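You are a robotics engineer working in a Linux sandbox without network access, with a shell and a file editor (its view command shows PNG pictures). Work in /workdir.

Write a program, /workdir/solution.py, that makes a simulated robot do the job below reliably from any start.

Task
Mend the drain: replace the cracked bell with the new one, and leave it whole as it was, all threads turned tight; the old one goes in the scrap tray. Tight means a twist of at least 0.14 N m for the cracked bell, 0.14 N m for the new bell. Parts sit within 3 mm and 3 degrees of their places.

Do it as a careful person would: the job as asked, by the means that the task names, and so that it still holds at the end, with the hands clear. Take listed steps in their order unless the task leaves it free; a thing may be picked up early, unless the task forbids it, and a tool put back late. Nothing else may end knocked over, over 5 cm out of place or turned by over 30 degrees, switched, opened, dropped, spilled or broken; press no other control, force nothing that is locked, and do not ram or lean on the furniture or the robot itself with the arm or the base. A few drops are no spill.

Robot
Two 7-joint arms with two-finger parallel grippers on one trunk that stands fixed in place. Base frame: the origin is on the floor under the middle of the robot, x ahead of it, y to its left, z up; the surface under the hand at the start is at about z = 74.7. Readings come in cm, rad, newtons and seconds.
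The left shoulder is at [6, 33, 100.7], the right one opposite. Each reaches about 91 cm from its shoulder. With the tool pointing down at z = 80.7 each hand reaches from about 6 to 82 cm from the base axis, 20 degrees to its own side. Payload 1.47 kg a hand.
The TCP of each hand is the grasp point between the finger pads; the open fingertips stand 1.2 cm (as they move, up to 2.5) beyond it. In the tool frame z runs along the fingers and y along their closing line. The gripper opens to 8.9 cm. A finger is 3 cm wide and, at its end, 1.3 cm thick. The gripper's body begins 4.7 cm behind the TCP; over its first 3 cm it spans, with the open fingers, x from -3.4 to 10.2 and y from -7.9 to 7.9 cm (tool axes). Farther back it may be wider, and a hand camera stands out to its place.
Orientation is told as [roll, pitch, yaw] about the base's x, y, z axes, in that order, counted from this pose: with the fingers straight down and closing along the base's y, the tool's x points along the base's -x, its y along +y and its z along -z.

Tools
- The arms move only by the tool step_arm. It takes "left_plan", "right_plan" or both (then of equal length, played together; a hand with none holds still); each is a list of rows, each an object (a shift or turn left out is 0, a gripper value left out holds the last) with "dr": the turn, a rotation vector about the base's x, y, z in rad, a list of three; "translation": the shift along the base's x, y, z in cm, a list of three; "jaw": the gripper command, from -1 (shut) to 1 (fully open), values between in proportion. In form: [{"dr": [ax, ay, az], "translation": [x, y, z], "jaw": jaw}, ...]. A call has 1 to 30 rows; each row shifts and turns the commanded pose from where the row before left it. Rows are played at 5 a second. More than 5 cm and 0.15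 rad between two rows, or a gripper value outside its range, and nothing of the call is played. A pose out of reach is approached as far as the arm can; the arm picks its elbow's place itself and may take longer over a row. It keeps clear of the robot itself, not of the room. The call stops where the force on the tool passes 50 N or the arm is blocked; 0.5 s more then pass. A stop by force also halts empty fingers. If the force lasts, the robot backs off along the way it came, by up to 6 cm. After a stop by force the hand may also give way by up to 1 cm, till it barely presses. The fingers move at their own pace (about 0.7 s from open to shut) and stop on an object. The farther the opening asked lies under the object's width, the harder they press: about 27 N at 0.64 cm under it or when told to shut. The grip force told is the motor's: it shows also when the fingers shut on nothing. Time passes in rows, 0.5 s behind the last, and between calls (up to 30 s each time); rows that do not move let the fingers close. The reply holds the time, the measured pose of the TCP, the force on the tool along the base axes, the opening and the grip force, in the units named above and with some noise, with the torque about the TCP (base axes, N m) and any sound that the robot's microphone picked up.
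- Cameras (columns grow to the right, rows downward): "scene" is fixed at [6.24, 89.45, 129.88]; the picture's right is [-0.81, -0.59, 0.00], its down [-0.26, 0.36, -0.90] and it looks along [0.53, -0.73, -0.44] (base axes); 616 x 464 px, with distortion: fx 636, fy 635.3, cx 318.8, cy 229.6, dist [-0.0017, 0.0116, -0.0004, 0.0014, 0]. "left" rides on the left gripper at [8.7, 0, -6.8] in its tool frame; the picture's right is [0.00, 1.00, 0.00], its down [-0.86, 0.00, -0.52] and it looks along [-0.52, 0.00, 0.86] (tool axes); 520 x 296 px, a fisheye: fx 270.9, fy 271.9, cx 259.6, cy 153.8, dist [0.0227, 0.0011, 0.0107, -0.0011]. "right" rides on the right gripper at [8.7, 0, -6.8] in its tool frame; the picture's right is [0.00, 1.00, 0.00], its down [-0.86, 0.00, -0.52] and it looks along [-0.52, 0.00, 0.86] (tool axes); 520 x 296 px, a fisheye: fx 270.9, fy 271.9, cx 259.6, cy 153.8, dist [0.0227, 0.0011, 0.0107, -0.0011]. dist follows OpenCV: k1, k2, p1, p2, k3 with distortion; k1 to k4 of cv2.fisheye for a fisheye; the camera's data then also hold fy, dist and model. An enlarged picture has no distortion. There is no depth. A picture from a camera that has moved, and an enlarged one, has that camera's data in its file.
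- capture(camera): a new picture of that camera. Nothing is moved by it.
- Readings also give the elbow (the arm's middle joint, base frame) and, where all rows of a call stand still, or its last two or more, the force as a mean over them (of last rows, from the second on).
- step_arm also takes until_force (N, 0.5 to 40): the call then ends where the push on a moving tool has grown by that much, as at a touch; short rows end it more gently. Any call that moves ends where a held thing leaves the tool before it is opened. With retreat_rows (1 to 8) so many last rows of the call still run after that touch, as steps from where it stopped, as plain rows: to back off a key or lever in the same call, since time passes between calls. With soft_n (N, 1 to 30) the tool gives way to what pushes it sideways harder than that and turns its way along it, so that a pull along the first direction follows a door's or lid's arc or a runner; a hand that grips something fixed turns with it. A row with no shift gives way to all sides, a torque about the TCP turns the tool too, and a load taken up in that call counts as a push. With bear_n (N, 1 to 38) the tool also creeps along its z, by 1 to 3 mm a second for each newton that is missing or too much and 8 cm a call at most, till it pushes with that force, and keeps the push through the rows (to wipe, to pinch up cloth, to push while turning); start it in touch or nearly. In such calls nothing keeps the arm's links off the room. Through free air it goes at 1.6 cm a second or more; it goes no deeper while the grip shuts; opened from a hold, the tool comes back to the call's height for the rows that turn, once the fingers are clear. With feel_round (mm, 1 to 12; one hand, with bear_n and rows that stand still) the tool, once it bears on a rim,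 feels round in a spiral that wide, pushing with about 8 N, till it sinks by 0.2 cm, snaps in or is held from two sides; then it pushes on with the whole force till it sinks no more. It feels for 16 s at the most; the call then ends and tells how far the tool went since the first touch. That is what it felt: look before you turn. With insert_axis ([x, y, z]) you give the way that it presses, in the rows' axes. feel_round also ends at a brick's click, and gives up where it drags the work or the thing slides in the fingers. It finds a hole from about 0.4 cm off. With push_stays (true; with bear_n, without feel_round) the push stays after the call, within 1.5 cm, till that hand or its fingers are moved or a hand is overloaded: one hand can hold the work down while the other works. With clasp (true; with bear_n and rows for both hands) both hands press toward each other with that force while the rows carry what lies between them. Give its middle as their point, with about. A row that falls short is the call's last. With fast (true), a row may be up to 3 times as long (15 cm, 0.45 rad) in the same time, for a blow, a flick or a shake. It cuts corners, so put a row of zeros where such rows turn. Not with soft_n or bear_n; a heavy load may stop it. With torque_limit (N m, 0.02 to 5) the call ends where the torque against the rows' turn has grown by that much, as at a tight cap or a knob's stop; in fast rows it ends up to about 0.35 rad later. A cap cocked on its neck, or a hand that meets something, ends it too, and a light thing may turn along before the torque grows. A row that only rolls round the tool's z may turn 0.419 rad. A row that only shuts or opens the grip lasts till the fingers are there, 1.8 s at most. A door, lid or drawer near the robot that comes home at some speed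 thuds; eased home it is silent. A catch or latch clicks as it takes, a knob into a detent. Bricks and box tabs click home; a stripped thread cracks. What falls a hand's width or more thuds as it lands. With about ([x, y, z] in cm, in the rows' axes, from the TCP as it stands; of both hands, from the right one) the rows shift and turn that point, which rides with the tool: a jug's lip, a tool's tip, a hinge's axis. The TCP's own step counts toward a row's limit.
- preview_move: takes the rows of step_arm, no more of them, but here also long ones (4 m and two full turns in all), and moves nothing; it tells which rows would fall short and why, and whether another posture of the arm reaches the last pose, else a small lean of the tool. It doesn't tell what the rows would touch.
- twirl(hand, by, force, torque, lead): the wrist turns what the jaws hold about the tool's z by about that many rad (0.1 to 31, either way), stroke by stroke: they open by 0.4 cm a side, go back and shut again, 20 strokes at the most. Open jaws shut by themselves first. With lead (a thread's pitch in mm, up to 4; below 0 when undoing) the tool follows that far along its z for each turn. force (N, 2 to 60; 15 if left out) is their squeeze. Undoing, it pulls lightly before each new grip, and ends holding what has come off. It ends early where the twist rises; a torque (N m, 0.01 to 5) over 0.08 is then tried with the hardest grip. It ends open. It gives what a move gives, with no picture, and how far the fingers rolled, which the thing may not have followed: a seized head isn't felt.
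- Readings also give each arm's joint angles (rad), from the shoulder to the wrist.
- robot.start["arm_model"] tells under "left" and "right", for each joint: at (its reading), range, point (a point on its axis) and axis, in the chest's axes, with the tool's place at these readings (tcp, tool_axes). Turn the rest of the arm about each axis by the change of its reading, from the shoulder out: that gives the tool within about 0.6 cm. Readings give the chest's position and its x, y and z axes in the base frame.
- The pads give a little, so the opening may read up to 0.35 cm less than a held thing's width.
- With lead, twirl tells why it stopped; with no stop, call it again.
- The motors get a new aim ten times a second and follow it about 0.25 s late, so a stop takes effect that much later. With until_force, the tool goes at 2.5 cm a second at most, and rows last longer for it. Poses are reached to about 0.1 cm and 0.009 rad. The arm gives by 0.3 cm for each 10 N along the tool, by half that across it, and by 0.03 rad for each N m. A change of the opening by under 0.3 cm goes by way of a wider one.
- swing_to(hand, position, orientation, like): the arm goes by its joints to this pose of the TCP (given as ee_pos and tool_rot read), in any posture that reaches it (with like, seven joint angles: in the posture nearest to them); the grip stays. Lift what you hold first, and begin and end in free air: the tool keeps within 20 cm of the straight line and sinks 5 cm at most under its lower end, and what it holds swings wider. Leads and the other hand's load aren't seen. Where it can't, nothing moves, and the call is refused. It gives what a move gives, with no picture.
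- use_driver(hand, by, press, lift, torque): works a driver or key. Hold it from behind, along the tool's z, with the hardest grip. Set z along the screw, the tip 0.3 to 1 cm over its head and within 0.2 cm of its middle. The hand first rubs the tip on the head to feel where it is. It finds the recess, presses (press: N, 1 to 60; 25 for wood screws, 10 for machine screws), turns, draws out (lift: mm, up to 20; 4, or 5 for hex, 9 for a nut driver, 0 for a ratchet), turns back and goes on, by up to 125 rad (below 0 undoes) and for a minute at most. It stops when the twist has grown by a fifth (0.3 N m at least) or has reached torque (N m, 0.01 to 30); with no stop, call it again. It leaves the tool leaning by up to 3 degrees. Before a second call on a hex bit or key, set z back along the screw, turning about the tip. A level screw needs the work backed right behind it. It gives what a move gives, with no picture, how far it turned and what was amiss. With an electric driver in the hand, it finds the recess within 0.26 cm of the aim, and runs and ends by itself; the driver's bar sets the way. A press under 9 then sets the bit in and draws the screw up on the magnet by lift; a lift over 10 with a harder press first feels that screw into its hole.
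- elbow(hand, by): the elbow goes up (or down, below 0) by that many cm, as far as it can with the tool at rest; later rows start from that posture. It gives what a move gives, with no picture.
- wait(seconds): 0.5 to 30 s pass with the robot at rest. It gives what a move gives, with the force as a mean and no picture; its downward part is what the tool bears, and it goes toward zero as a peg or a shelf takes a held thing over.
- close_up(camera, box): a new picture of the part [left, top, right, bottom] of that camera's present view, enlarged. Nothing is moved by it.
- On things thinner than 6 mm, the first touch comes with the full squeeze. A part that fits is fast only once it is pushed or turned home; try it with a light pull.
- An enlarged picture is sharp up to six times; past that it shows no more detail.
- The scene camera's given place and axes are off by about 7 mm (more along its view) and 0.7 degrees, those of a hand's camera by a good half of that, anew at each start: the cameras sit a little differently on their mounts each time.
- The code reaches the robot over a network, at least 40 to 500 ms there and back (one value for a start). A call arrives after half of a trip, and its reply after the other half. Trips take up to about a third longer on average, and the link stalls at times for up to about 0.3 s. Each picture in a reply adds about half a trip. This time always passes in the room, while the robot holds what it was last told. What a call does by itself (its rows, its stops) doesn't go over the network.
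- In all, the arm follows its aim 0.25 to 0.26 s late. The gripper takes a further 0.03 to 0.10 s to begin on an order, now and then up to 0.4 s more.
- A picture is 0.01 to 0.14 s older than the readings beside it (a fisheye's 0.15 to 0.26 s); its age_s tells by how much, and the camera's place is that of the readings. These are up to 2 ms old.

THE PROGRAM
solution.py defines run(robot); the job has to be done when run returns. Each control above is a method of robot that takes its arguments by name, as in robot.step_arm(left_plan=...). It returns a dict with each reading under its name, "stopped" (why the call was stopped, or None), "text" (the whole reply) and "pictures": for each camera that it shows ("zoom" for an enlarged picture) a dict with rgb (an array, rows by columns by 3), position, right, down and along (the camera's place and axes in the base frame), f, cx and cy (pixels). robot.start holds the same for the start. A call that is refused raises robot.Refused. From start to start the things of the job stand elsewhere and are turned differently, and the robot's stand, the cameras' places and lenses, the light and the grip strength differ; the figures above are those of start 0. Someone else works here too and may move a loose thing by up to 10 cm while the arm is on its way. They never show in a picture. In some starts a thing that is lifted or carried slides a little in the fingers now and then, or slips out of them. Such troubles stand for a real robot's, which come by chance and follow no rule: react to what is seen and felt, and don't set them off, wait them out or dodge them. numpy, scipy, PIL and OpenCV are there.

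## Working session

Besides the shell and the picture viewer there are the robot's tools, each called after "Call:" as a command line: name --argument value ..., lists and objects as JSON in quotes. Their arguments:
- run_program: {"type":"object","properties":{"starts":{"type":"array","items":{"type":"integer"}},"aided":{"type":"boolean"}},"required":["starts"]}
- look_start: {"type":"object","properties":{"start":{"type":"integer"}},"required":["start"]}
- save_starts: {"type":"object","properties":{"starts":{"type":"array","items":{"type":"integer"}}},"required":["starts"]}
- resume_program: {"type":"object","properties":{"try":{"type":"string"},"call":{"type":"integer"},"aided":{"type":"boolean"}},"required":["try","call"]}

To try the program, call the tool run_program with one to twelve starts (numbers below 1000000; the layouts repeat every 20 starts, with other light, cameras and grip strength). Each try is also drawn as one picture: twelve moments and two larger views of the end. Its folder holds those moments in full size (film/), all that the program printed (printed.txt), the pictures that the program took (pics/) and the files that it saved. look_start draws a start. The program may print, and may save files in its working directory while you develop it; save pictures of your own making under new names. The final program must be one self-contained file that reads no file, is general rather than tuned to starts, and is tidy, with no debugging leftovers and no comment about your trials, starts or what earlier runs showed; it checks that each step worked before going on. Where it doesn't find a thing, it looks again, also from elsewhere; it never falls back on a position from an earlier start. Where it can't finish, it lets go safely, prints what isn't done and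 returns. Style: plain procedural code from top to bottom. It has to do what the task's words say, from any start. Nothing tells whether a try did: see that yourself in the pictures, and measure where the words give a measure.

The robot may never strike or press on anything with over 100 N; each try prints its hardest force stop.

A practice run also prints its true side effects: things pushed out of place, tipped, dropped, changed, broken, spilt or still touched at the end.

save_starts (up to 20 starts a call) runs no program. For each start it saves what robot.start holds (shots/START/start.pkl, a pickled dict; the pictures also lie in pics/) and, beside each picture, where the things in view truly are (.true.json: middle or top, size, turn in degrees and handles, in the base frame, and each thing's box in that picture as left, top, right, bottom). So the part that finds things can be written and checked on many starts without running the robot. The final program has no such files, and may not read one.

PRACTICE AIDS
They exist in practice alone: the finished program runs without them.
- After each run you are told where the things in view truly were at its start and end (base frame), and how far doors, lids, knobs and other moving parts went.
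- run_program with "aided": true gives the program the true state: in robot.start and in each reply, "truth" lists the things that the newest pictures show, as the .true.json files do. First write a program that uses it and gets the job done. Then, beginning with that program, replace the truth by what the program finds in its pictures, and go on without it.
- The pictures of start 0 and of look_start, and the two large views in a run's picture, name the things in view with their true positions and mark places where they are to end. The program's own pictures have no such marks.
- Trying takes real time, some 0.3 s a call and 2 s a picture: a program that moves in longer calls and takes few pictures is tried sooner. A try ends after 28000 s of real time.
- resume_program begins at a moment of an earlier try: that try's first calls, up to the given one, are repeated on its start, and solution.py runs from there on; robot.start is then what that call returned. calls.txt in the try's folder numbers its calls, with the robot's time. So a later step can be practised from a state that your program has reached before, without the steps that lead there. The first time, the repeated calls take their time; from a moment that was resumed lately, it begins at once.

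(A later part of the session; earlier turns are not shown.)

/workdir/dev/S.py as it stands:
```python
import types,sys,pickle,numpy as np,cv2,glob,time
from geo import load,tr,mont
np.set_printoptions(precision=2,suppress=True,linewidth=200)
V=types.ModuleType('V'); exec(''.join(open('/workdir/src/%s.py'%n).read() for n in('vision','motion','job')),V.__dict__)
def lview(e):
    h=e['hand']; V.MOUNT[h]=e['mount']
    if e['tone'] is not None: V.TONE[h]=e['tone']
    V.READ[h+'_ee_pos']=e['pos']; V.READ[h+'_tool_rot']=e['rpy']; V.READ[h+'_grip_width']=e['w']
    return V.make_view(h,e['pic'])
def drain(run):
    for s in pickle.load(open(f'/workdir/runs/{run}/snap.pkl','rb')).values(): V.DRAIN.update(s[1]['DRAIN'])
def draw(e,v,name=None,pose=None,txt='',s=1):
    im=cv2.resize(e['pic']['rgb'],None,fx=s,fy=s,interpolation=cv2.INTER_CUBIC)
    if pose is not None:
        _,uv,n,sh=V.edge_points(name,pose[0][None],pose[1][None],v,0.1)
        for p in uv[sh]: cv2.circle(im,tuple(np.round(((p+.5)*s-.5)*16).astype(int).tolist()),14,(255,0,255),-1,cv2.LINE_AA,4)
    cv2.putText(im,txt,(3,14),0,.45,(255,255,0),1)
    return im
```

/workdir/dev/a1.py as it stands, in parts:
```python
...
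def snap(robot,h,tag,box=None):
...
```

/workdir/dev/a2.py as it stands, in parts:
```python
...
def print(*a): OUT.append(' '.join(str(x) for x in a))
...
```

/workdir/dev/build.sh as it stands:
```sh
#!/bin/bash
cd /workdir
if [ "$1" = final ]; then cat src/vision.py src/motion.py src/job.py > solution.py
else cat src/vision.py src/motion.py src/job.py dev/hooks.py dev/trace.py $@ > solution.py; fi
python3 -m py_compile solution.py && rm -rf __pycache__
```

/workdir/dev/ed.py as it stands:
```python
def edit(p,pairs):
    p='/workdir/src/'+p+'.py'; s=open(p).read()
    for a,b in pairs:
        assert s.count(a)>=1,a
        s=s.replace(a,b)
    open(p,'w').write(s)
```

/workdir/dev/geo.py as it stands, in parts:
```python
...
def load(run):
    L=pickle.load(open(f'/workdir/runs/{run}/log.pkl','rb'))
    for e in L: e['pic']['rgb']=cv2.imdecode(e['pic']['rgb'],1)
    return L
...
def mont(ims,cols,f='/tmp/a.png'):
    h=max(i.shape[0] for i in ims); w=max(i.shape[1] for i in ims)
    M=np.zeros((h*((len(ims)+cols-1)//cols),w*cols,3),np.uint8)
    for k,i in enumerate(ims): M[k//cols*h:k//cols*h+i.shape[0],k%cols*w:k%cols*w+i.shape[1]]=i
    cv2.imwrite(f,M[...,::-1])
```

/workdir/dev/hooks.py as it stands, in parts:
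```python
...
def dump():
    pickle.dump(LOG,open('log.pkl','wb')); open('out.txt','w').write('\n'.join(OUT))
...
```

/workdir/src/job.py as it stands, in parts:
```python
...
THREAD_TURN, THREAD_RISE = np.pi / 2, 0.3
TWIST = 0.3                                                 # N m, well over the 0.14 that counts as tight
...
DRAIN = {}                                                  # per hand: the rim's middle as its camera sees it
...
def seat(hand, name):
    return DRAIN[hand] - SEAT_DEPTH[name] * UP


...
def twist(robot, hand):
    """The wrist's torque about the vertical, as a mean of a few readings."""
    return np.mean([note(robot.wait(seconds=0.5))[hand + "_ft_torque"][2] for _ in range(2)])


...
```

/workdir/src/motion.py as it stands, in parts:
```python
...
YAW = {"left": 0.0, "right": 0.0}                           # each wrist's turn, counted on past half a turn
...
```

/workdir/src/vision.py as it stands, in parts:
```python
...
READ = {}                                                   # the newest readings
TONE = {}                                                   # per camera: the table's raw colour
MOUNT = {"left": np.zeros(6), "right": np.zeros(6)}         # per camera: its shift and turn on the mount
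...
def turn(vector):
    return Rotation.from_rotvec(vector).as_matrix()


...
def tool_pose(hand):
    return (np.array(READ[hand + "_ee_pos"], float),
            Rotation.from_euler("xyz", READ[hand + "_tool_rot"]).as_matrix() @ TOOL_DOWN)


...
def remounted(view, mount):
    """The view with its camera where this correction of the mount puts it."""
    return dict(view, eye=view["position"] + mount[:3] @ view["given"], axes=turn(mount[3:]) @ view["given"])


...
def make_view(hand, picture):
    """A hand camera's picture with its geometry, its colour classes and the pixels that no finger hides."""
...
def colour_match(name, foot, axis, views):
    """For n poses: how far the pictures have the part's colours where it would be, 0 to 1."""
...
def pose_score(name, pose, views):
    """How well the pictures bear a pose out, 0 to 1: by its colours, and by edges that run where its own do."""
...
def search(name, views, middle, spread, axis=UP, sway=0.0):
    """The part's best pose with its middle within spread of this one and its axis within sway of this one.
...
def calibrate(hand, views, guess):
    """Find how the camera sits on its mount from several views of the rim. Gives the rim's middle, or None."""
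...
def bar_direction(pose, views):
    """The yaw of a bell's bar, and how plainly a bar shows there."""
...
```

```bash
cd /workdir; wc -l runs/026_start100/calls.txt; sed -n 120,200p runs/026_start100/calls.txt | cut -c1-150; ls runs/026_start100/pics | grep png | tr '\n' ' '
```

```text
355 runs/026_start100/calls.txt
120 163.8 s step_arm
121 164.9 s wait
122 165.0 s capture
123 167.7 s step_arm
124 170.7 s step_arm
125 171.8 s wait
126 171.9 s capture
127 173.4 s step_arm
128 174.5 s wait
129 174.6 s capture
130 204.5 s step_arm
131 205.6 s wait
132 205.7 s capture
133 207.2 s step_arm
134 208.3 s wait
135 208.3 s capture
136 239.2 s step_arm
137 240.3 s wait
138 240.4 s capture
139 242.0 s step_arm
140 243.1 s wait
141 243.2 s capture
142 269.0 s step_arm
143 270.1 s wait
144 270.2 s capture
145 271.8 s step_arm
146 272.9 s wait
147 273.0 s capture
148 296.0 s step_arm
149 297.1 s wait
150 297.2 s capture
151 298.8 s step_arm
152 299.9 s wait
153 300.0 s capture
154 326.3 s step_arm
155 327.3 s step_arm
156 328.4 s wait
157 328.5 s capture
158 332.1 s step_arm
159 333.2 s wait
160 333.3 s capture
161 335.6 s step_arm
162 336.6 s step_arm
163 339.6 s step_arm
164 340.7 s wait
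165 340.8 s capture
166 342.4 s step_arm
167 343.5 s wait
168 343.6 s capture
169 370.9 s step_arm
170 372.0 s wait
171 372.1 s capture
172 373.7 s step_arm
173 374.8 s wait
174 374.9 s capture
175 405.4 s step_arm
176 406.5 s wait
177 406.6 s capture
178 408.2 s step_arm
179 409.3 s wait
180 409.4 s capture
181 440.0 s step_arm
182 441.1 s wait
183 441.2 s capture
184 442.7 s step_arm
185 444.0 s wait
186 444.1 s capture
187 474.1 s step_arm
188 475.2 s wait
189 475.3 s capture
190 476.8 s step_arm
191 477.9 s wait
192 478.0 s capture
193 506.5 s step_arm
194 507.7 s step_arm
195 508.8 s wait
196 508.9 s capture
197 511.1 s step_arm
198 511.9 s step_arm
199 515.7 s step_arm
200 516.8 s wait
000_left.png 000_right.png 000_scene.png 004_left.png 010_left.png 016_left.png 019_left.png 023_left.png 026_left.png 031_left.png 034_left.png 039_left.png 043_left.png 051_left.png 056_left.png 060_left.png 070_left.png 073_left.png 077_left.png 080_left.png 085_left.png 089_left.png 097_left.png 102_left.png 106_left.png 115_left.png 119_right.png 122_right.png 126_right.png 132_right.png 135_right.png 138_right.png 142_right.png 147_right.png 151_right.png 155_right.png 159_right.png 162_right.png 166_right.png 169_right.png 173_right.png 176_right.png 180_right.png 183_right.png 188_right.png 191_right.png 196_right.png 199_right.png 204_right.png 207_right.png 211_right.png 214_right.png 218_right.png 221_right.png 225_right.png 228_right.png 233_right.png 238_right.png 241_right.png 245_right.png 248_right.png 251_right.png 255_right.png 258_right.png 262_right.png 265_right.png 269_right.png 273_right.png 279_right.png 282_right.png 285_right.png 288_right.png 292_right.png 295_right.png 298_right.png 301_right.png 305_right.png 308_right.png 312_right.png 317_right.png 320_right.png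 324_right.png 327_right.png 330_right.png 333_right.png 337_right.png 340_right.png 343_right.png 346_right.png 351_right.png 356_right.png 359_right.png 363_right.png 369_right.png 372_right.png 375_right.png 378_right.png 382_right.png 385_right.png 388_right.png 391_right.png 395_right.png 398_right.png 402_right.png 
```

View /workdir/runs/026_start100/film.png

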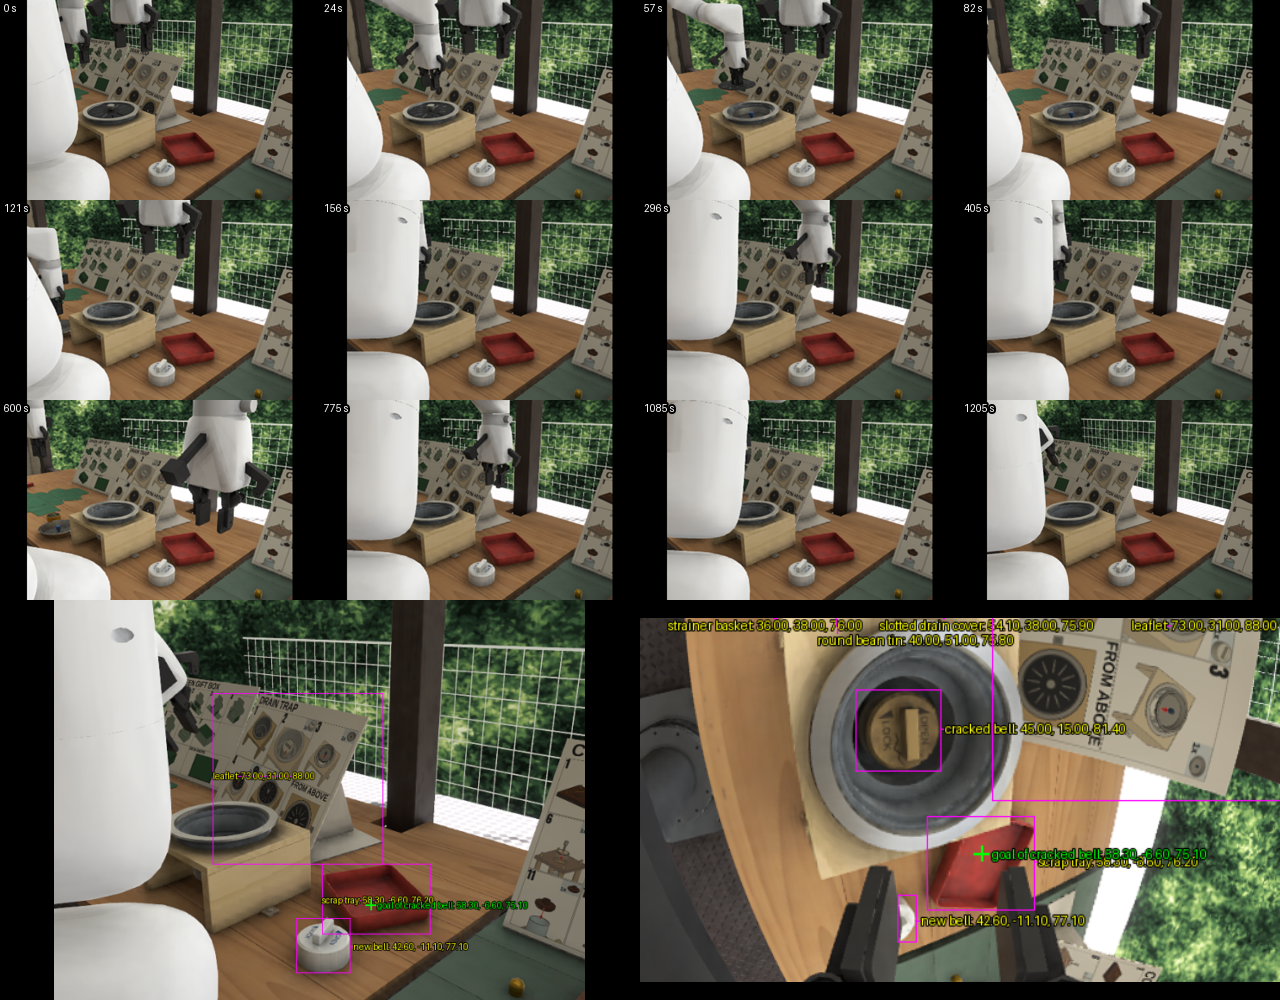

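```bash
cd /workdir; cat runs/026_start100/pics/142_right.json | head -c 900; echo; python3 - <<'EOF'
import cv2,numpy as np
ims=[cv2.imread(f'/workdir/runs/026_start100/pics/{n}_right.png') for n in '000 119 122 138 142 147 151 155 180 183 188 191'.split()]
cv2.imwrite('/tmp/m.png',np.vstack([np.hstack(ims[i:i+3]) for i in range(0,12,3)]))
EOF
cat dev/geo.py | head -30
```

```text
{"position": [31.57, 14.88, 106.89], "right": [-0.002, 1.0, -0.0035], "down": [0.8558, 0.0036, 0.5173], "along": [0.5173, -0.002, -0.8558], "f": 270.9, "cx": 259.6, "cy": 153.8, "fy": 271.9, "dist": [0.0227, 0.0011, 0.0107, -0.0011], "model": "fisheye", "age_s": 0.212}
import numpy as np, cv2, pickle, glob
from scipy.spatial.transform import Rotation
from scipy.optimize import least_squares
from scipy import ndimage
def load(run):
    L=pickle.load(open(f'/workdir/runs/{run}/log.pkl','rb'))
    for e in L: e['pic']['rgb']=cv2.imdecode(e['pic']['rgb'],1)
    return L
def tr(e,name):
    for t in e['truth']:
        if name in t['name']: return t
def project(p,X):
    R=np.array([p['right'],p['down'],p['along']]); q=(X-p['position'])@R.T
    if p.get('model')=='fisheye':
        r=np.hypot(q[...,0],q[...,1])+1e-9; th=np.arctan2(r,q[...,2]); k=p['dist']; t2=th*th
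        s=th*(1+t2*(k[0]+t2*(k[1]+t2*(k[2]+t2*k[3]))))/r
    else: s=1/q[...,2]
    return np.stack([p['cx']+p['f']*s*q[...,0],p['cy']+p.get('fy',p['f'])*s*q[...,1]],-1)
def top(p,c,z,half,res):
    a=np.arange(-half,half+1e-6,res); X=np.stack(np.broadcast_arrays(c[0]-a[:,None],c[1]-a[None,:],z),-1)
    uv=project(p,X).astype(np.float32)
    return cv2.remap(p['rgb'],uv[...,0],uv[...,1],cv2.INTER_CUBIC)
def mont(ims,cols,f='/tmp/a.png'):
    h=max(i.shape[0] for i in ims); w=max(i.shape[1] for i in ims)
    M=np.zeros((h*((len(ims)+cols-1)//cols),w*cols,3),np.uint8)
    for k,i in enumerate(ims): M[k//cols*h:k//cols*h+i.shape[0],k%cols*w:k%cols*w+i.shape[1]]=i
    cv2.imwrite(f,M[...,::-1])
```

View /tmp/m.png

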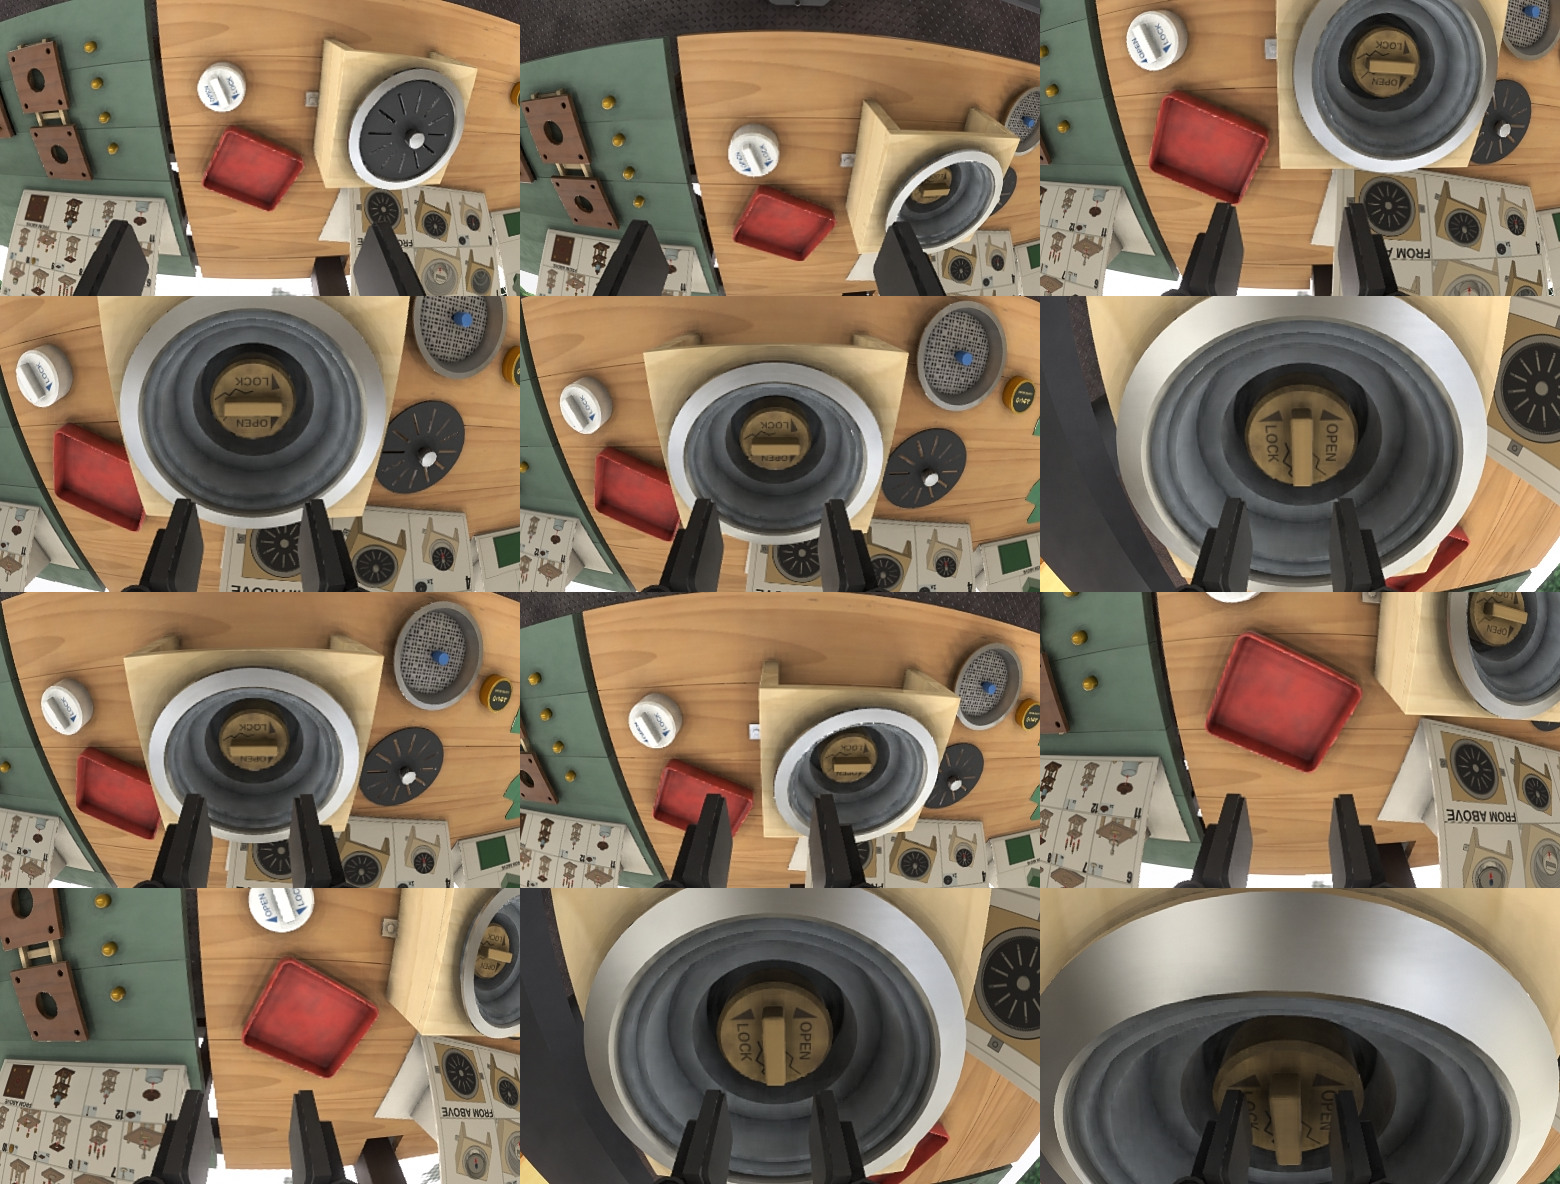

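```bash
cd /workdir/dev; cat > off.py <<'EOF'
from S import *
import json
from scipy.spatial.transform import Rotation
def pview(run,n,hand,w):
    p=json.load(open(f'/workdir/runs/{run}/pics/{n}_{hand}.json')); p['rgb']=cv2.imread(f'/workdir/runs/{run}/pics/{n}_{hand}.png')[...,::-1].copy()
    C=np.array([p['right'],p['down'],p['along']]); Ct=np.array([[0,1,0],[-.8558,0,-.5173],[-.5173,0,.8558]])
    axes=C.T@Ct; u,_,vt=np.linalg.svd(axes); axes=u@vt
    V.READ[hand+'_ee_pos']=np.array(p['position'])-axes@[8.7,0,-6.8]; V.READ[hand+'_tool_rot']=Rotation.from_matrix(axes@V.TOOL_DOWN).as_euler('xyz'); V.READ[hand+'_grip_width']=w
    return V.make_view(hand,p),{'pic':p}
EOF
cat > /tmp/o1.py <<'EOF'
from off import *
run='026_start100'; h='right'
pview(run,'119',h,8.9); print(V.TONE)
vs=[pview(run,n,h,4.2)[0] for n in '122 126 132 135 138'.split()]
d=V.calibrate(h,vs,np.array([45,15,87.55])); V.DRAIN[h]=d; print(d,V.MOUNT[h])
name='cracked bell'; ims=[]
for n,w in (('142',4.2),('147',3.4),('151',3.4),('188',3.4),('191',3.4)):
    v,e=pview(run,n,h,w); print(n,V.READ[h+'_ee_pos'])
    home=V.seat(h,name)
    for k in range(3):
        pose,s=V.search(name,[v],home+1.7*V.UP,[1,1,.6 if n=='142' else 1.])
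        print('   ',pose[0],'%.2f'%s,'col %.2f'%V.colour_match(name,pose[0][None],pose[1][None],[v])[0],'home %.2f'%V.pose_score(name,(home,V.UP),[v]),V.bar_direction(pose,[v]))
    ims.append(draw(e,v,name,pose,n,2)[100:500,300:750]); ims.append(cv2.resize(np.dstack([v['colours']['brown']*255]*3).astype(np.uint8),None,fx=2,fy=2)[100:500,300:750])
mont(ims,4,'/tmp/m.png')
EOF
PYTHONPATH=. python3 /tmp/o1.py
```

```text
Traceback (most recent call last):
  File "/tmp/o1.py", line 1, in <module>
    from off import *
  File "/workdir/dev/off.py", line 1, in <module>
    from S import *
  File "/workdir/dev/S.py", line 1, in <module>
    import types,sys,pickle,numpy as np,cv2,glob,time
ModuleNotFoundError: No module named 'cv2'
```

View /tmp/m.png

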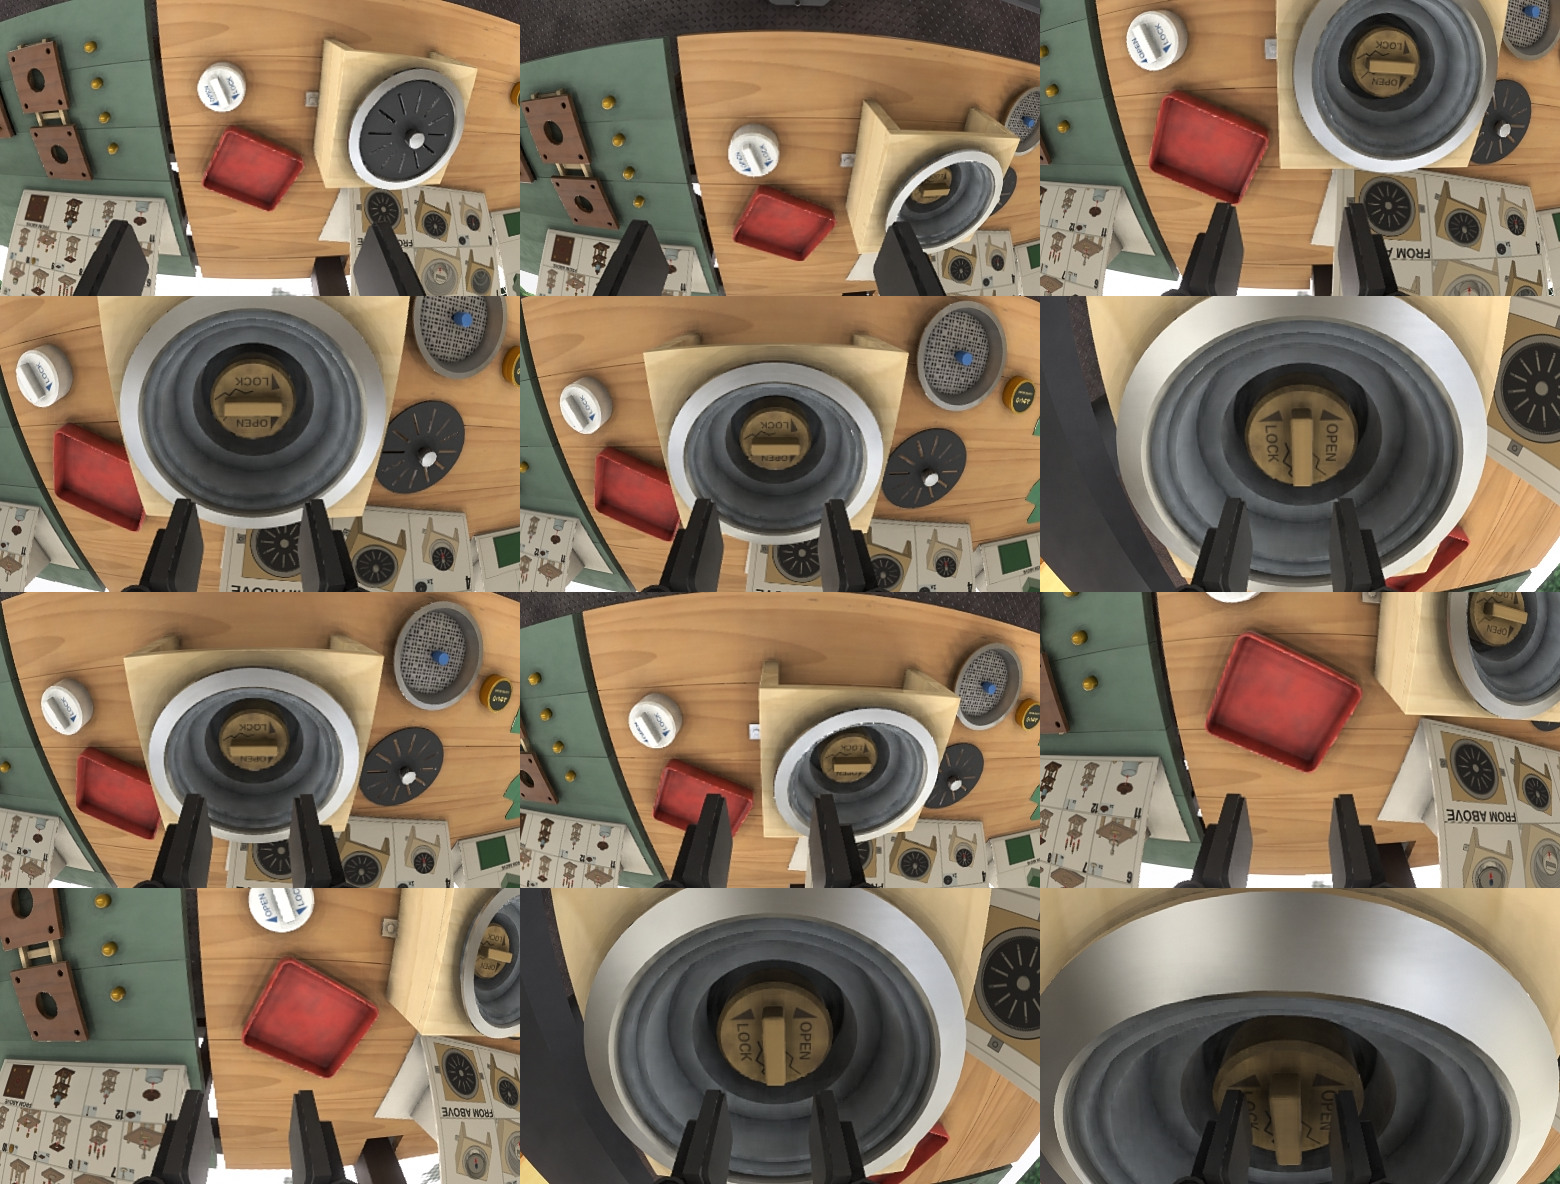

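```bash
cd /workdir/dev; cp /tmp/o1.py o1.py; python3 o1.py
```

```text
{'right': array([178., 135.,  90.], dtype=float32)}
[45.02 14.93 87.52] [ 0.35 -0.4   1.22 -0.   -0.01 -0.  ]
142 [ 40.27  14.87 100.09]
    [45.04 14.9  78.94] 0.79 col 0.78 home 0.77 (np.float64(1.5707963267948966), np.float32(87.19641))
    [45.04 14.9  78.93] 0.79 col 0.78 home 0.77 (np.float64(1.5707963267948966), np.float32(87.191475))
    [45.04 14.9  78.94] 0.79 col 0.78 home 0.77 (np.float64(1.5707963267948966), np.float32(87.16437))
147 [44.41 14.75 91.31]
    [45.   14.95 78.96] 0.74 col 0.75 home 0.71 (np.float64(1.5969762655748114), np.float32(96.110886))
    [45.   14.95 78.96] 0.75 col 0.75 home 0.71 (np.float64(1.5969762655748114), np.float32(96.08685))
    [45.   14.95 78.96] 0.74 col 0.75 home 0.71 (np.float64(1.5969762655748114), np.float32(96.015945))
151 [ 39.5   15.02 100.28]
    [45.   14.91 78.91] 0.80 col 0.81 home 0.78 (np.float64(1.5707963267948966), np.float32(85.0746))
    [45.   14.91 78.9 ] 0.80 col 0.81 home 0.78 (np.float64(1.5707963267948966), np.float32(85.04728))
    [45.01 14.91 78.9 ] 0.80 col 0.81 home 0.78 (np.float64(1.5707963267948966), np.float32(84.997765))
188 [44.85 14.9  90.76]
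    [44.99 14.96 78.95] 0.75 col 0.75 home 0.75 (np.float64(1.5707963267948966), np.float32(85.4256))
    [44.99 14.96 78.95] 0.75 col 0.75 home 0.75 (np.float64(1.5707963267948966), np.float32(85.465775))
    [44.99 14.96 78.95] 0.75 col 0.75 home 0.75 (np.float64(1.5707963267948966), np.float32(85.43277))
191 [45.14 15.56 85.59]
    [45.01 14.92 78.95] 0.45 col 0.56 home 0.46 (np.float64(1.5707963267948966), np.float32(56.441975))
    [45.01 14.92 78.95] 0.46 col 0.56 home 0.46 (np.float64(1.5707963267948966), np.float32(56.408234))
    [45.01 14.92 78.95] 0.46 col 0.56 home 0.46 (np.float64(1.5707963267948966), np.float32(56.398426))
```

```bash
cd /workdir/dev; cat > o2.py <<'EOF'
from off import *
run='026_start100'; h='left'
pview(run,'000',h,8.9)
vs=[pview(run,n,h,4.2)[0] for n in '004 010 016 019 023'.split()]
print([v['position'] for v in vs])
d=V.calibrate(h,vs,np.array([45,15,87.55])); print(d,V.MOUNT[h])
h='right'; pview(run,'119',h,8.9)
for k in range(5):
    V.MOUNT[h]=np.zeros(6)
    vs=[pview(run,n,h,4.2)[0] for n in '122 126 132 135 138'.split()]
    print([(np.round(p[0],2).tolist(),round(float(s),2)) for p,s in [V.search("rim", [view], d, [1.8, 1.8, 1.3]) for view in vs]])
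    print(V.calibrate(h,vs,d),V.MOUNT[h][:3],np.degrees(V.MOUNT[h][3:]))
for n in '119 122 126 132 135 138 142 147 151 155 180 183 188 191 196 199 233 269 273'.split():
    v,e=pview(run,n,h,4.2); print(n,V.READ[h+'_ee_pos'],V.READ[h+'_tool_rot'],e['pic']['age_s'])
EOF
python3 o2.py; sed -n 100,125p ../runs/026_start100/calls.txt | tr '\n' ';'
```

```text
[array([ 39.83,  23.81, 109.04]), array([ 45.29,  16.55, 110.46]), array([ 30.79,  14.84, 106.3 ]), array([ 36.71,  14.85, 110.92]), array([ 36.76,  14.91, 103.86])]
[45.08 14.99 87.48] [ 0.17 -0.12 -0.43  0.    0.   -0.  ]
[([44.78, 14.46, 88.69], 0.82), ([44.51, 14.72, 88.79], 0.81), ([44.28, 14.42, 88.58], 0.87), ([44.75, 14.41, 88.76], 0.85), ([46.15, 14.35, 86.06], 0.57)]
[45.24 15.17 87.15] [ 0.5  -2.55  1.16] [ 4.26 -0.25 -1.37]
[([44.78, 14.46, 88.69], 0.82), ([44.51, 14.72, 88.79], 0.81), ([44.28, 14.42, 88.58], 0.87), ([44.75, 14.41, 88.76], 0.85), ([46.15, 14.35, 86.06], 0.57)]
[45.24 15.17 87.15] [ 0.49 -2.56  1.16] [ 4.29 -0.28 -1.37]
[([44.78, 14.46, 88.69], 0.82), ([44.51, 14.72, 88.8], 0.81), ([44.28, 14.42, 88.58], 0.87), ([44.75, 14.41, 88.76], 0.85), ([44.73, 14.45, 88.79], 0.84)]
[45.02 14.93 87.52] [ 0.35 -0.41  1.22] [-0.01 -0.36 -0.08]
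[([44.78, 14.46, 88.69], 0.82), ([44.51, 14.72, 88.8], 0.81), ([44.28, 14.42, 88.58], 0.87), ([44.75, 14.41, 88.76], 0.85), ([44.73, 14.45, 88.79], 0.84)]
[45.24 15.17 87.14] [ 0.49 -2.57  1.16] [ 4.31 -0.29 -1.36]
[([44.78, 14.46, 88.69], 0.82), ([44.51, 14.72, 88.8], 0.81), ([44.28, 14.42, 88.58], 0.87), ([44.75, 14.41, 88.76], 0.85), ([46.15, 14.35, 86.06], 0.56)]
[45.24 15.17 87.14] [ 0.49 -2.55  1.16] [ 4.27 -0.28 -1.36]
119 [ 31.1   -8.   104.67] [-0. -0.  0.] 0.19
122 [ 48.24   5.84 102.27] [ 0. -0.  0.] 0.189
126 [ 45.05   7.86 101.5 ] [ 0.    0.38 -1.57] 0.212
132 [ 41.08  14.96 103.43] [-0.   -0.39 -0.  ] 0.209
135 [ 45.11  14.86 104.42] [0. 0. 0.] 0.186
138 [45.27 15.01 97.65] [-0. -0.  0.] 0.194
142 [ 40.27  14.87 100.09] [-0.  0.  0.] 0.212
147 [44.41 14.75 91.31] [ 0.    0.01 -1.59] 0.201
151 [ 39.5   15.02 100.28] [-0. -0. -0.] 0.195
155 [ 35.42   5.81 103.18] [ 0.   -0.    0.01] 0.183
180 [ 54.34  -5.07 100.13] [ 0. -0. -0.] 0.19
183 [ 50.37 -13.99 103.16] [-0.  0. -0.] 0.194
188 [44.85 14.9  90.76] [ 0.   0.  -1.6] 0.208
191 [45.14 15.56 85.59] [ 0.01 -0.   -1.59] 0.194
196 [ 39.83  15.03 100.17] [-0.01 -0.   -0.  ] 0.204
199 [ 35.8    5.84 103.09] [ 0.  0. -0.] 0.185
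233 [41.18 13.91 88.79] [ 0.52  0.09 -1.52] 0.198
269 [ 50.29 -13.76 102.84] [ 0.   -0.01 -0.  ] 0.195
273 [40.47 13.9  88.79] [ 0.55  0.1  -1.52] 0.186
100 133.6 s wait;101 133.7 s capture;102 137.2 s step_arm;103 138.3 s wait;104 138.4 s capture;105 139.5 s step_arm;106 140.9 s step_arm;107 144.8 s step_arm;108 145.9 s wait;109 146.0 s capture;110 147.4 s step_arm;111 148.6 s wait;112 148.6 s capture;113 149.9 s step_arm;114 151.0 s wait;115 151.1 s capture;116 155.8 s step_arm;117 156.9 s wait;118 156.9 s capture;119 162.8 s step_arm;120 163.8 s step_arm;121 164.9 s wait;122 165.0 s capture;123 167.7 s step_arm;124 170.7 s step_arm;125 171.8 s wait;
```

```bash
cd /workdir/dev; cat > c1.py <<'EOF'
from off import *
import os
sets=[]
for f in sorted(glob.glob('/workdir/runs/*/log.pkl')):
    run=f.split('/')[-2]
    if int(run[:3])<12: continue
    try: L=load(run)
    except Exception as x: continue
    for h in('left','right'):
        E=[e for e in L if e['hand']==h]
        pre=[e for e in E if not e['mount'].any() and abs(e['w']-4.2)<.3]; post=[e for e in E if e['mount'].any()]
        if len(pre)==5 and post:
            d=None
            for s in pickle.load(open(f'/workdir/runs/{run}/snap.pkl','rb')).values(): d=s[1]['DRAIN'].get(h,d)
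            key=(run.split('_')[1],h)
            if d is not None and key not in [s[0] for s in sets]:
                for e in pre: e['tone']=post[0]['tone']; e['truth']=None
                sets.append((key,pre,post[0]['mount'],d))
print(len(sets))
M=np.array([s[2] for s in sets]); print(M.std(0)*[1,1,1,57,57,57],np.abs(M).max(0)*[1,1,1,57,57,57])
pickle.dump(sets,open('calib_sets.pkl','wb'))
EOF
python3 c1.py
```

```text
Traceback (most recent call last):
  File "/workdir/dev/c1.py", line 14, in <module>
    for s in pickle.load(open(f'/workdir/runs/{run}/snap.pkl','rb')).values(): d=s[1]['DRAIN'].get(h,d)
                         ~~~~^^^^^^^^^^^^^^^^^^^^^^^^^^^^^^^^^^^^^^
FileNotFoundError: [Errno 2] No such file or directory: '/workdir/runs/012_start7/snap.pkl'
```

```bash
cd /workdir/dev; sed -i "s/    if int(run\[:3\])<12: continue/    if not os.path.exists(f[:-7]+'snap.pkl'): continue/" c1.py; python3 c1.py
```

```text
51
[0.26 0.24 0.49 0.29 0.22 0.27] [0.96 0.64 1.22 0.79 0.56 0.75]
```

```bash
cd /workdir/dev; cat > c2.py <<'EOF'
from S import *
sets=pickle.load(open('calib_sets.pkl','rb')); k0=int(sys.argv[1]); scale=float(sys.argv[2]); bad=0; errs=[]; t0=time.time()
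for i,(key,pre,mount,d) in enumerate(sets):
    if i%2!=k0: continue
    rng=np.random.default_rng(i+int(scale*100)); h=key[1]
    off=rng.normal(size=6)*[.25,.25,.5,.005,.005,.005]*scale
    vs=[];true=[]
    for e in pre:
        v=lview(dict(e,mount=mount)); true.append(v)
        given=V.turn(-off[3:])@v['axes']; w=dict(v,given=given,position=v['eye']-off[:3]@given); vs.append(V.remounted(w,np.zeros(6)))
    V.MOUNT[h]=np.zeros(6)
    r=V.calibrate(h,vs,d+rng.normal(size=3)*.2)
    if r is None: print(key,'None',off*[1,1,1,57,57,57]); continue
    e=V.MOUNT[h]-off; errs.append(np.abs(r-d).max())
    if np.abs(r-d).max()>.1 or np.abs(e[:3]).max()>.2: print(key,'BAD',r-d,e*[1,1,1,57,57,57],'off',off*[1,1,1,57,57,57])
print(np.sort(errs),(time.time()-t0)/len(errs))
EOF
export OMP_NUM_THREADS=1 OPENBLAS_NUM_THREADS=1; python3 c2.py 0 2 > /tmp/a0 & python3 c2.py 1 2 > /tmp/a1; wait; cat /tmp/a0 /tmp/a1
```

```text
('start3', 'left') BAD [-0.01 -0.47 -0.  ] [-0.46 -0.03 -0.    0.03  0.02  0.  ] off [ 0.47  0.08  2.24  0.62  0.03 -0.48]
[0.   0.   0.   0.   0.   0.   0.   0.   0.   0.   0.   0.   0.   0.   0.   0.   0.   0.   0.   0.   0.   0.   0.   0.   0.01 0.47] 3.3807990550994873
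[0.   0.   0.   0.   0.   0.   0.   0.   0.   0.   0.   0.   0.   0.   0.   0.   0.   0.   0.   0.   0.   0.01 0.01 0.01 0.01] 3.2987381267547606
```

```bash
cd /workdir/dev; cat > c3.py <<'EOF'
from S import *
sets=pickle.load(open('calib_sets.pkl','rb')); A={'left':[],'right':[]}
for key,pre,mount,d in sets:
    vs=[lview(dict(e,mount=mount)) for e in pre]
    A[key[1]].append([V.pose_score('rim',(d,V.UP),[v]) for v in vs])
    if min(A[key[1]][-1])<.6: print(key,np.array(A[key[1]][-1]))
for h in A: a=np.array(A[h]); print(h,a.min(0),np.median(a,0))
from off import *
run='026_start100'; h='right'; V.TONE.clear(); pview(run,'119',h,8.9)
for m,d in (([.35,-.41,1.22,0,-.36/57.3,-.08/57.3],[45.02,14.93,87.52]),([.49,-2.55,1.16,4.27/57.3,-.28/57.3,-1.36/57.3],[45.24,15.17,87.14])):
    V.MOUNT[h]=np.array(m); vs=[pview(run,n,h,4.2)[0] for n in '122 126 132 135 138'.split()]
    print(np.array([V.pose_score('rim',(np.array(d),V.UP),[v]) for v in vs]))
EOF
python3 c3.py
```

```text
left [0.77 0.85 0.83 0.76 0.75] [0.83 0.88 0.87 0.83 0.82]
right [0.75 0.72 0.81 0.74 0.75] [0.8  0.81 0.86 0.8  0.82]
[0.81 0.83 0.87 0.86 0.84]
[0.7  0.81 0.75 0.67 0.4 ]
```

```bash
cd /workdir/dev; cat > e.py <<'EOF'
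from ed import edit
edit('vision',[
("""    found = [search("rim", [view], guess, [1.8, 1.8, 1.3]) for view in views]
    views, poses = [v for v, (_, s) in zip(views, found) if s > 0.45], [pose for pose, s in found if s > 0.45]
    if len(views) < 3:
        return None
    x = np.r_[MOUNT[hand], np.median([pose[0] for pose in poses], axis=0)]
""","""    found = [search("rim", [view], guess, [2.2, 2.2, 2.5]) for view in views]
    common = np.median([pose[0] for pose, _ in found], axis=0)
    poses = [max(first, search("rim", [view], common, [0.8] * 3), key=lambda each: each[1])[0]
             for first, view in zip(found, views)]
    x = np.r_[MOUNT[hand], common]
"""),
("""        fit = least_squares(misfit, x, loss="soft_l1", f_scale=0.3, x_scale=[1, 1, 1, 0.05, 0.05, 0.05, 1, 1, 1])
        x = fit.x
""","""        x = least_squares(misfit, x, loss="soft_l1", f_scale=0.3, x_scale=[1, 1, 1, 0.05, 0.05, 0.05, 1, 1, 1]).x
"""),
("""    if np.median(np.abs(fit.fun)) > 0.6:
        return None
""","""    if min(pose_score("rim", poses[0], [view]) for view in views) < 0.58 or np.linalg.norm(x[3:6]) > 0.04:
        return None
"""),
])
edit('job',[("    for lower in (0, 2):\n","    for lower in (0, -2, 2):\n")])
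EOF
python3 e.py; export OMP_NUM_THREADS=1 OPENBLAS_NUM_THREADS=1; python3 o2.py | sed -n '2,12p' | grep -v '^\[('; python3 c2.py 0 2.5 > /tmp/a0 & python3 c2.py 1 2.5 > /tmp/a1; wait; cat /tmp/a0 /tmp/a1
```

```text
[45.08 14.99 87.48] [ 0.17 -0.11 -0.43  0.    0.   -0.  ]
[45.02 14.93 87.52] [ 0.35 -0.41  1.22] [-0.01 -0.36 -0.08]
[45.02 14.93 87.52] [ 0.35 -0.41  1.22] [-0.01 -0.36 -0.08]
[45.02 14.93 87.52] [ 0.35 -0.41  1.22] [-0.02 -0.36 -0.07]
[45.02 14.93 87.52] [ 0.35 -0.41  1.22] [-0.01 -0.36 -0.08]
[45.02 14.93 87.52] [ 0.35 -0.41  1.22] [-0.01 -0.36 -0.07]
[0.   0.   0.   0.   0.   0.   0.   0.   0.   0.   0.   0.   0.   0.   0.   0.   0.   0.   0.   0.   0.   0.   0.01 0.01 0.01 0.01] 5.152757305365342
[0.   0.   0.   0.   0.   0.   0.   0.   0.   0.   0.   0.   0.   0.   0.   0.   0.   0.   0.   0.01 0.01 0.01 0.01 0.01 0.01] 5.096358137130737
```

```bash
cd /workdir/dev; cat > e.py <<'EOF'
from ed import edit
edit('job',[
("""        if twist(robot, hand) - idle > TWIST:
            return start - YAW[hand] > THREAD_TURN - 0.15 and top - tool_pose(hand)[0][2] > THREAD_RISE / 3
""","""        held, turned = twist(robot, hand) - idle, start - YAW[hand]
        if held > TWIST:
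            print(f"The new bell turned {np.degrees(turned):.0f} degrees and holds a twist of {held:.2f} N m.")
            return turned > THREAD_TURN - 0.15 and top - tool_pose(hand)[0][2] > THREAD_RISE / 3
"""),
])
EOF
python3 e.py; cd ..; dev/build.sh; cat dev/sum.py
```

```text
import sys,re,glob,pickle,numpy as np
for d in sorted(glob.glob('/workdir/runs/'+sys.argv[1]+'*')):
    t=open(d+'/out.txt').read().split('\n'); ev=[]; show=False
    for l in t:
        if l.startswith('> ') and l.split()[1] in('set_aside','scrap_old_bell','fit_new_bell','put_back'): ev.append('|'+l.split()[-1][:5])
        if l.startswith('DROP'): ev.append('DROP'+l[l.index('['):].replace('  ',' ')); show=True
        if 'left the tool' in l: ev.append('SLIP'); show=True
        if l.startswith('< find ') and (show or 'None' in l or float(l.split()[6])>0.8): ev.append('{'+re.sub(' +',' ',l[7:].replace('ok tilt ','t').replace(' err ',' e').replace('TRUE','T').replace('tilt ','t'))+'}'); show=False; continue
        if l.startswith('< ') and l.split()[2]=='None' and 'grip' in l or l.startswith('< tip'): show=True
        m=re.match(r'< (\w+) (.*)',l)
        if m:
            k,v=m.groups()
            if v in('None','False') and k not in('let_go','tip_towards_upright','carry'): ev.append(k+'=X')
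            elif k in('grip_handle','grip_body'): ev.append(k[5])
            elif k=='lower' and abs(float(v))>.25: ev.append(v)
    L=pickle.load(open(d+'/log.pkl','rb')); last={}
    for e in L:
        for x in e['truth']: last[x['name']]=x
    print(d.split('/')[-1],open(d+'/printed.txt').read().strip()[-60:],' '.join(ev))
    if last:
        c0=[x for e in L for x in e['truth'] if 'cover' in x['name']][0]['centre']
        print('     ',*[f"{n.split()[-1 if 'bell' not in n else 0]} {np.round(np.array(last[n]['centre'])-[c0[0],c0[1],0],1)} y{last[n]['yaw']:.0f} t{last[n]['tilt']}" for n in('slotted drain cover','strainer basket','new bell') if n in last], 'old-tray',np.round(np.array(last['cracked bell']['centre'])-last['scrap tray']['centre'],1) if 'cracked bell' in last and 'scrap tray' in last else '')
```

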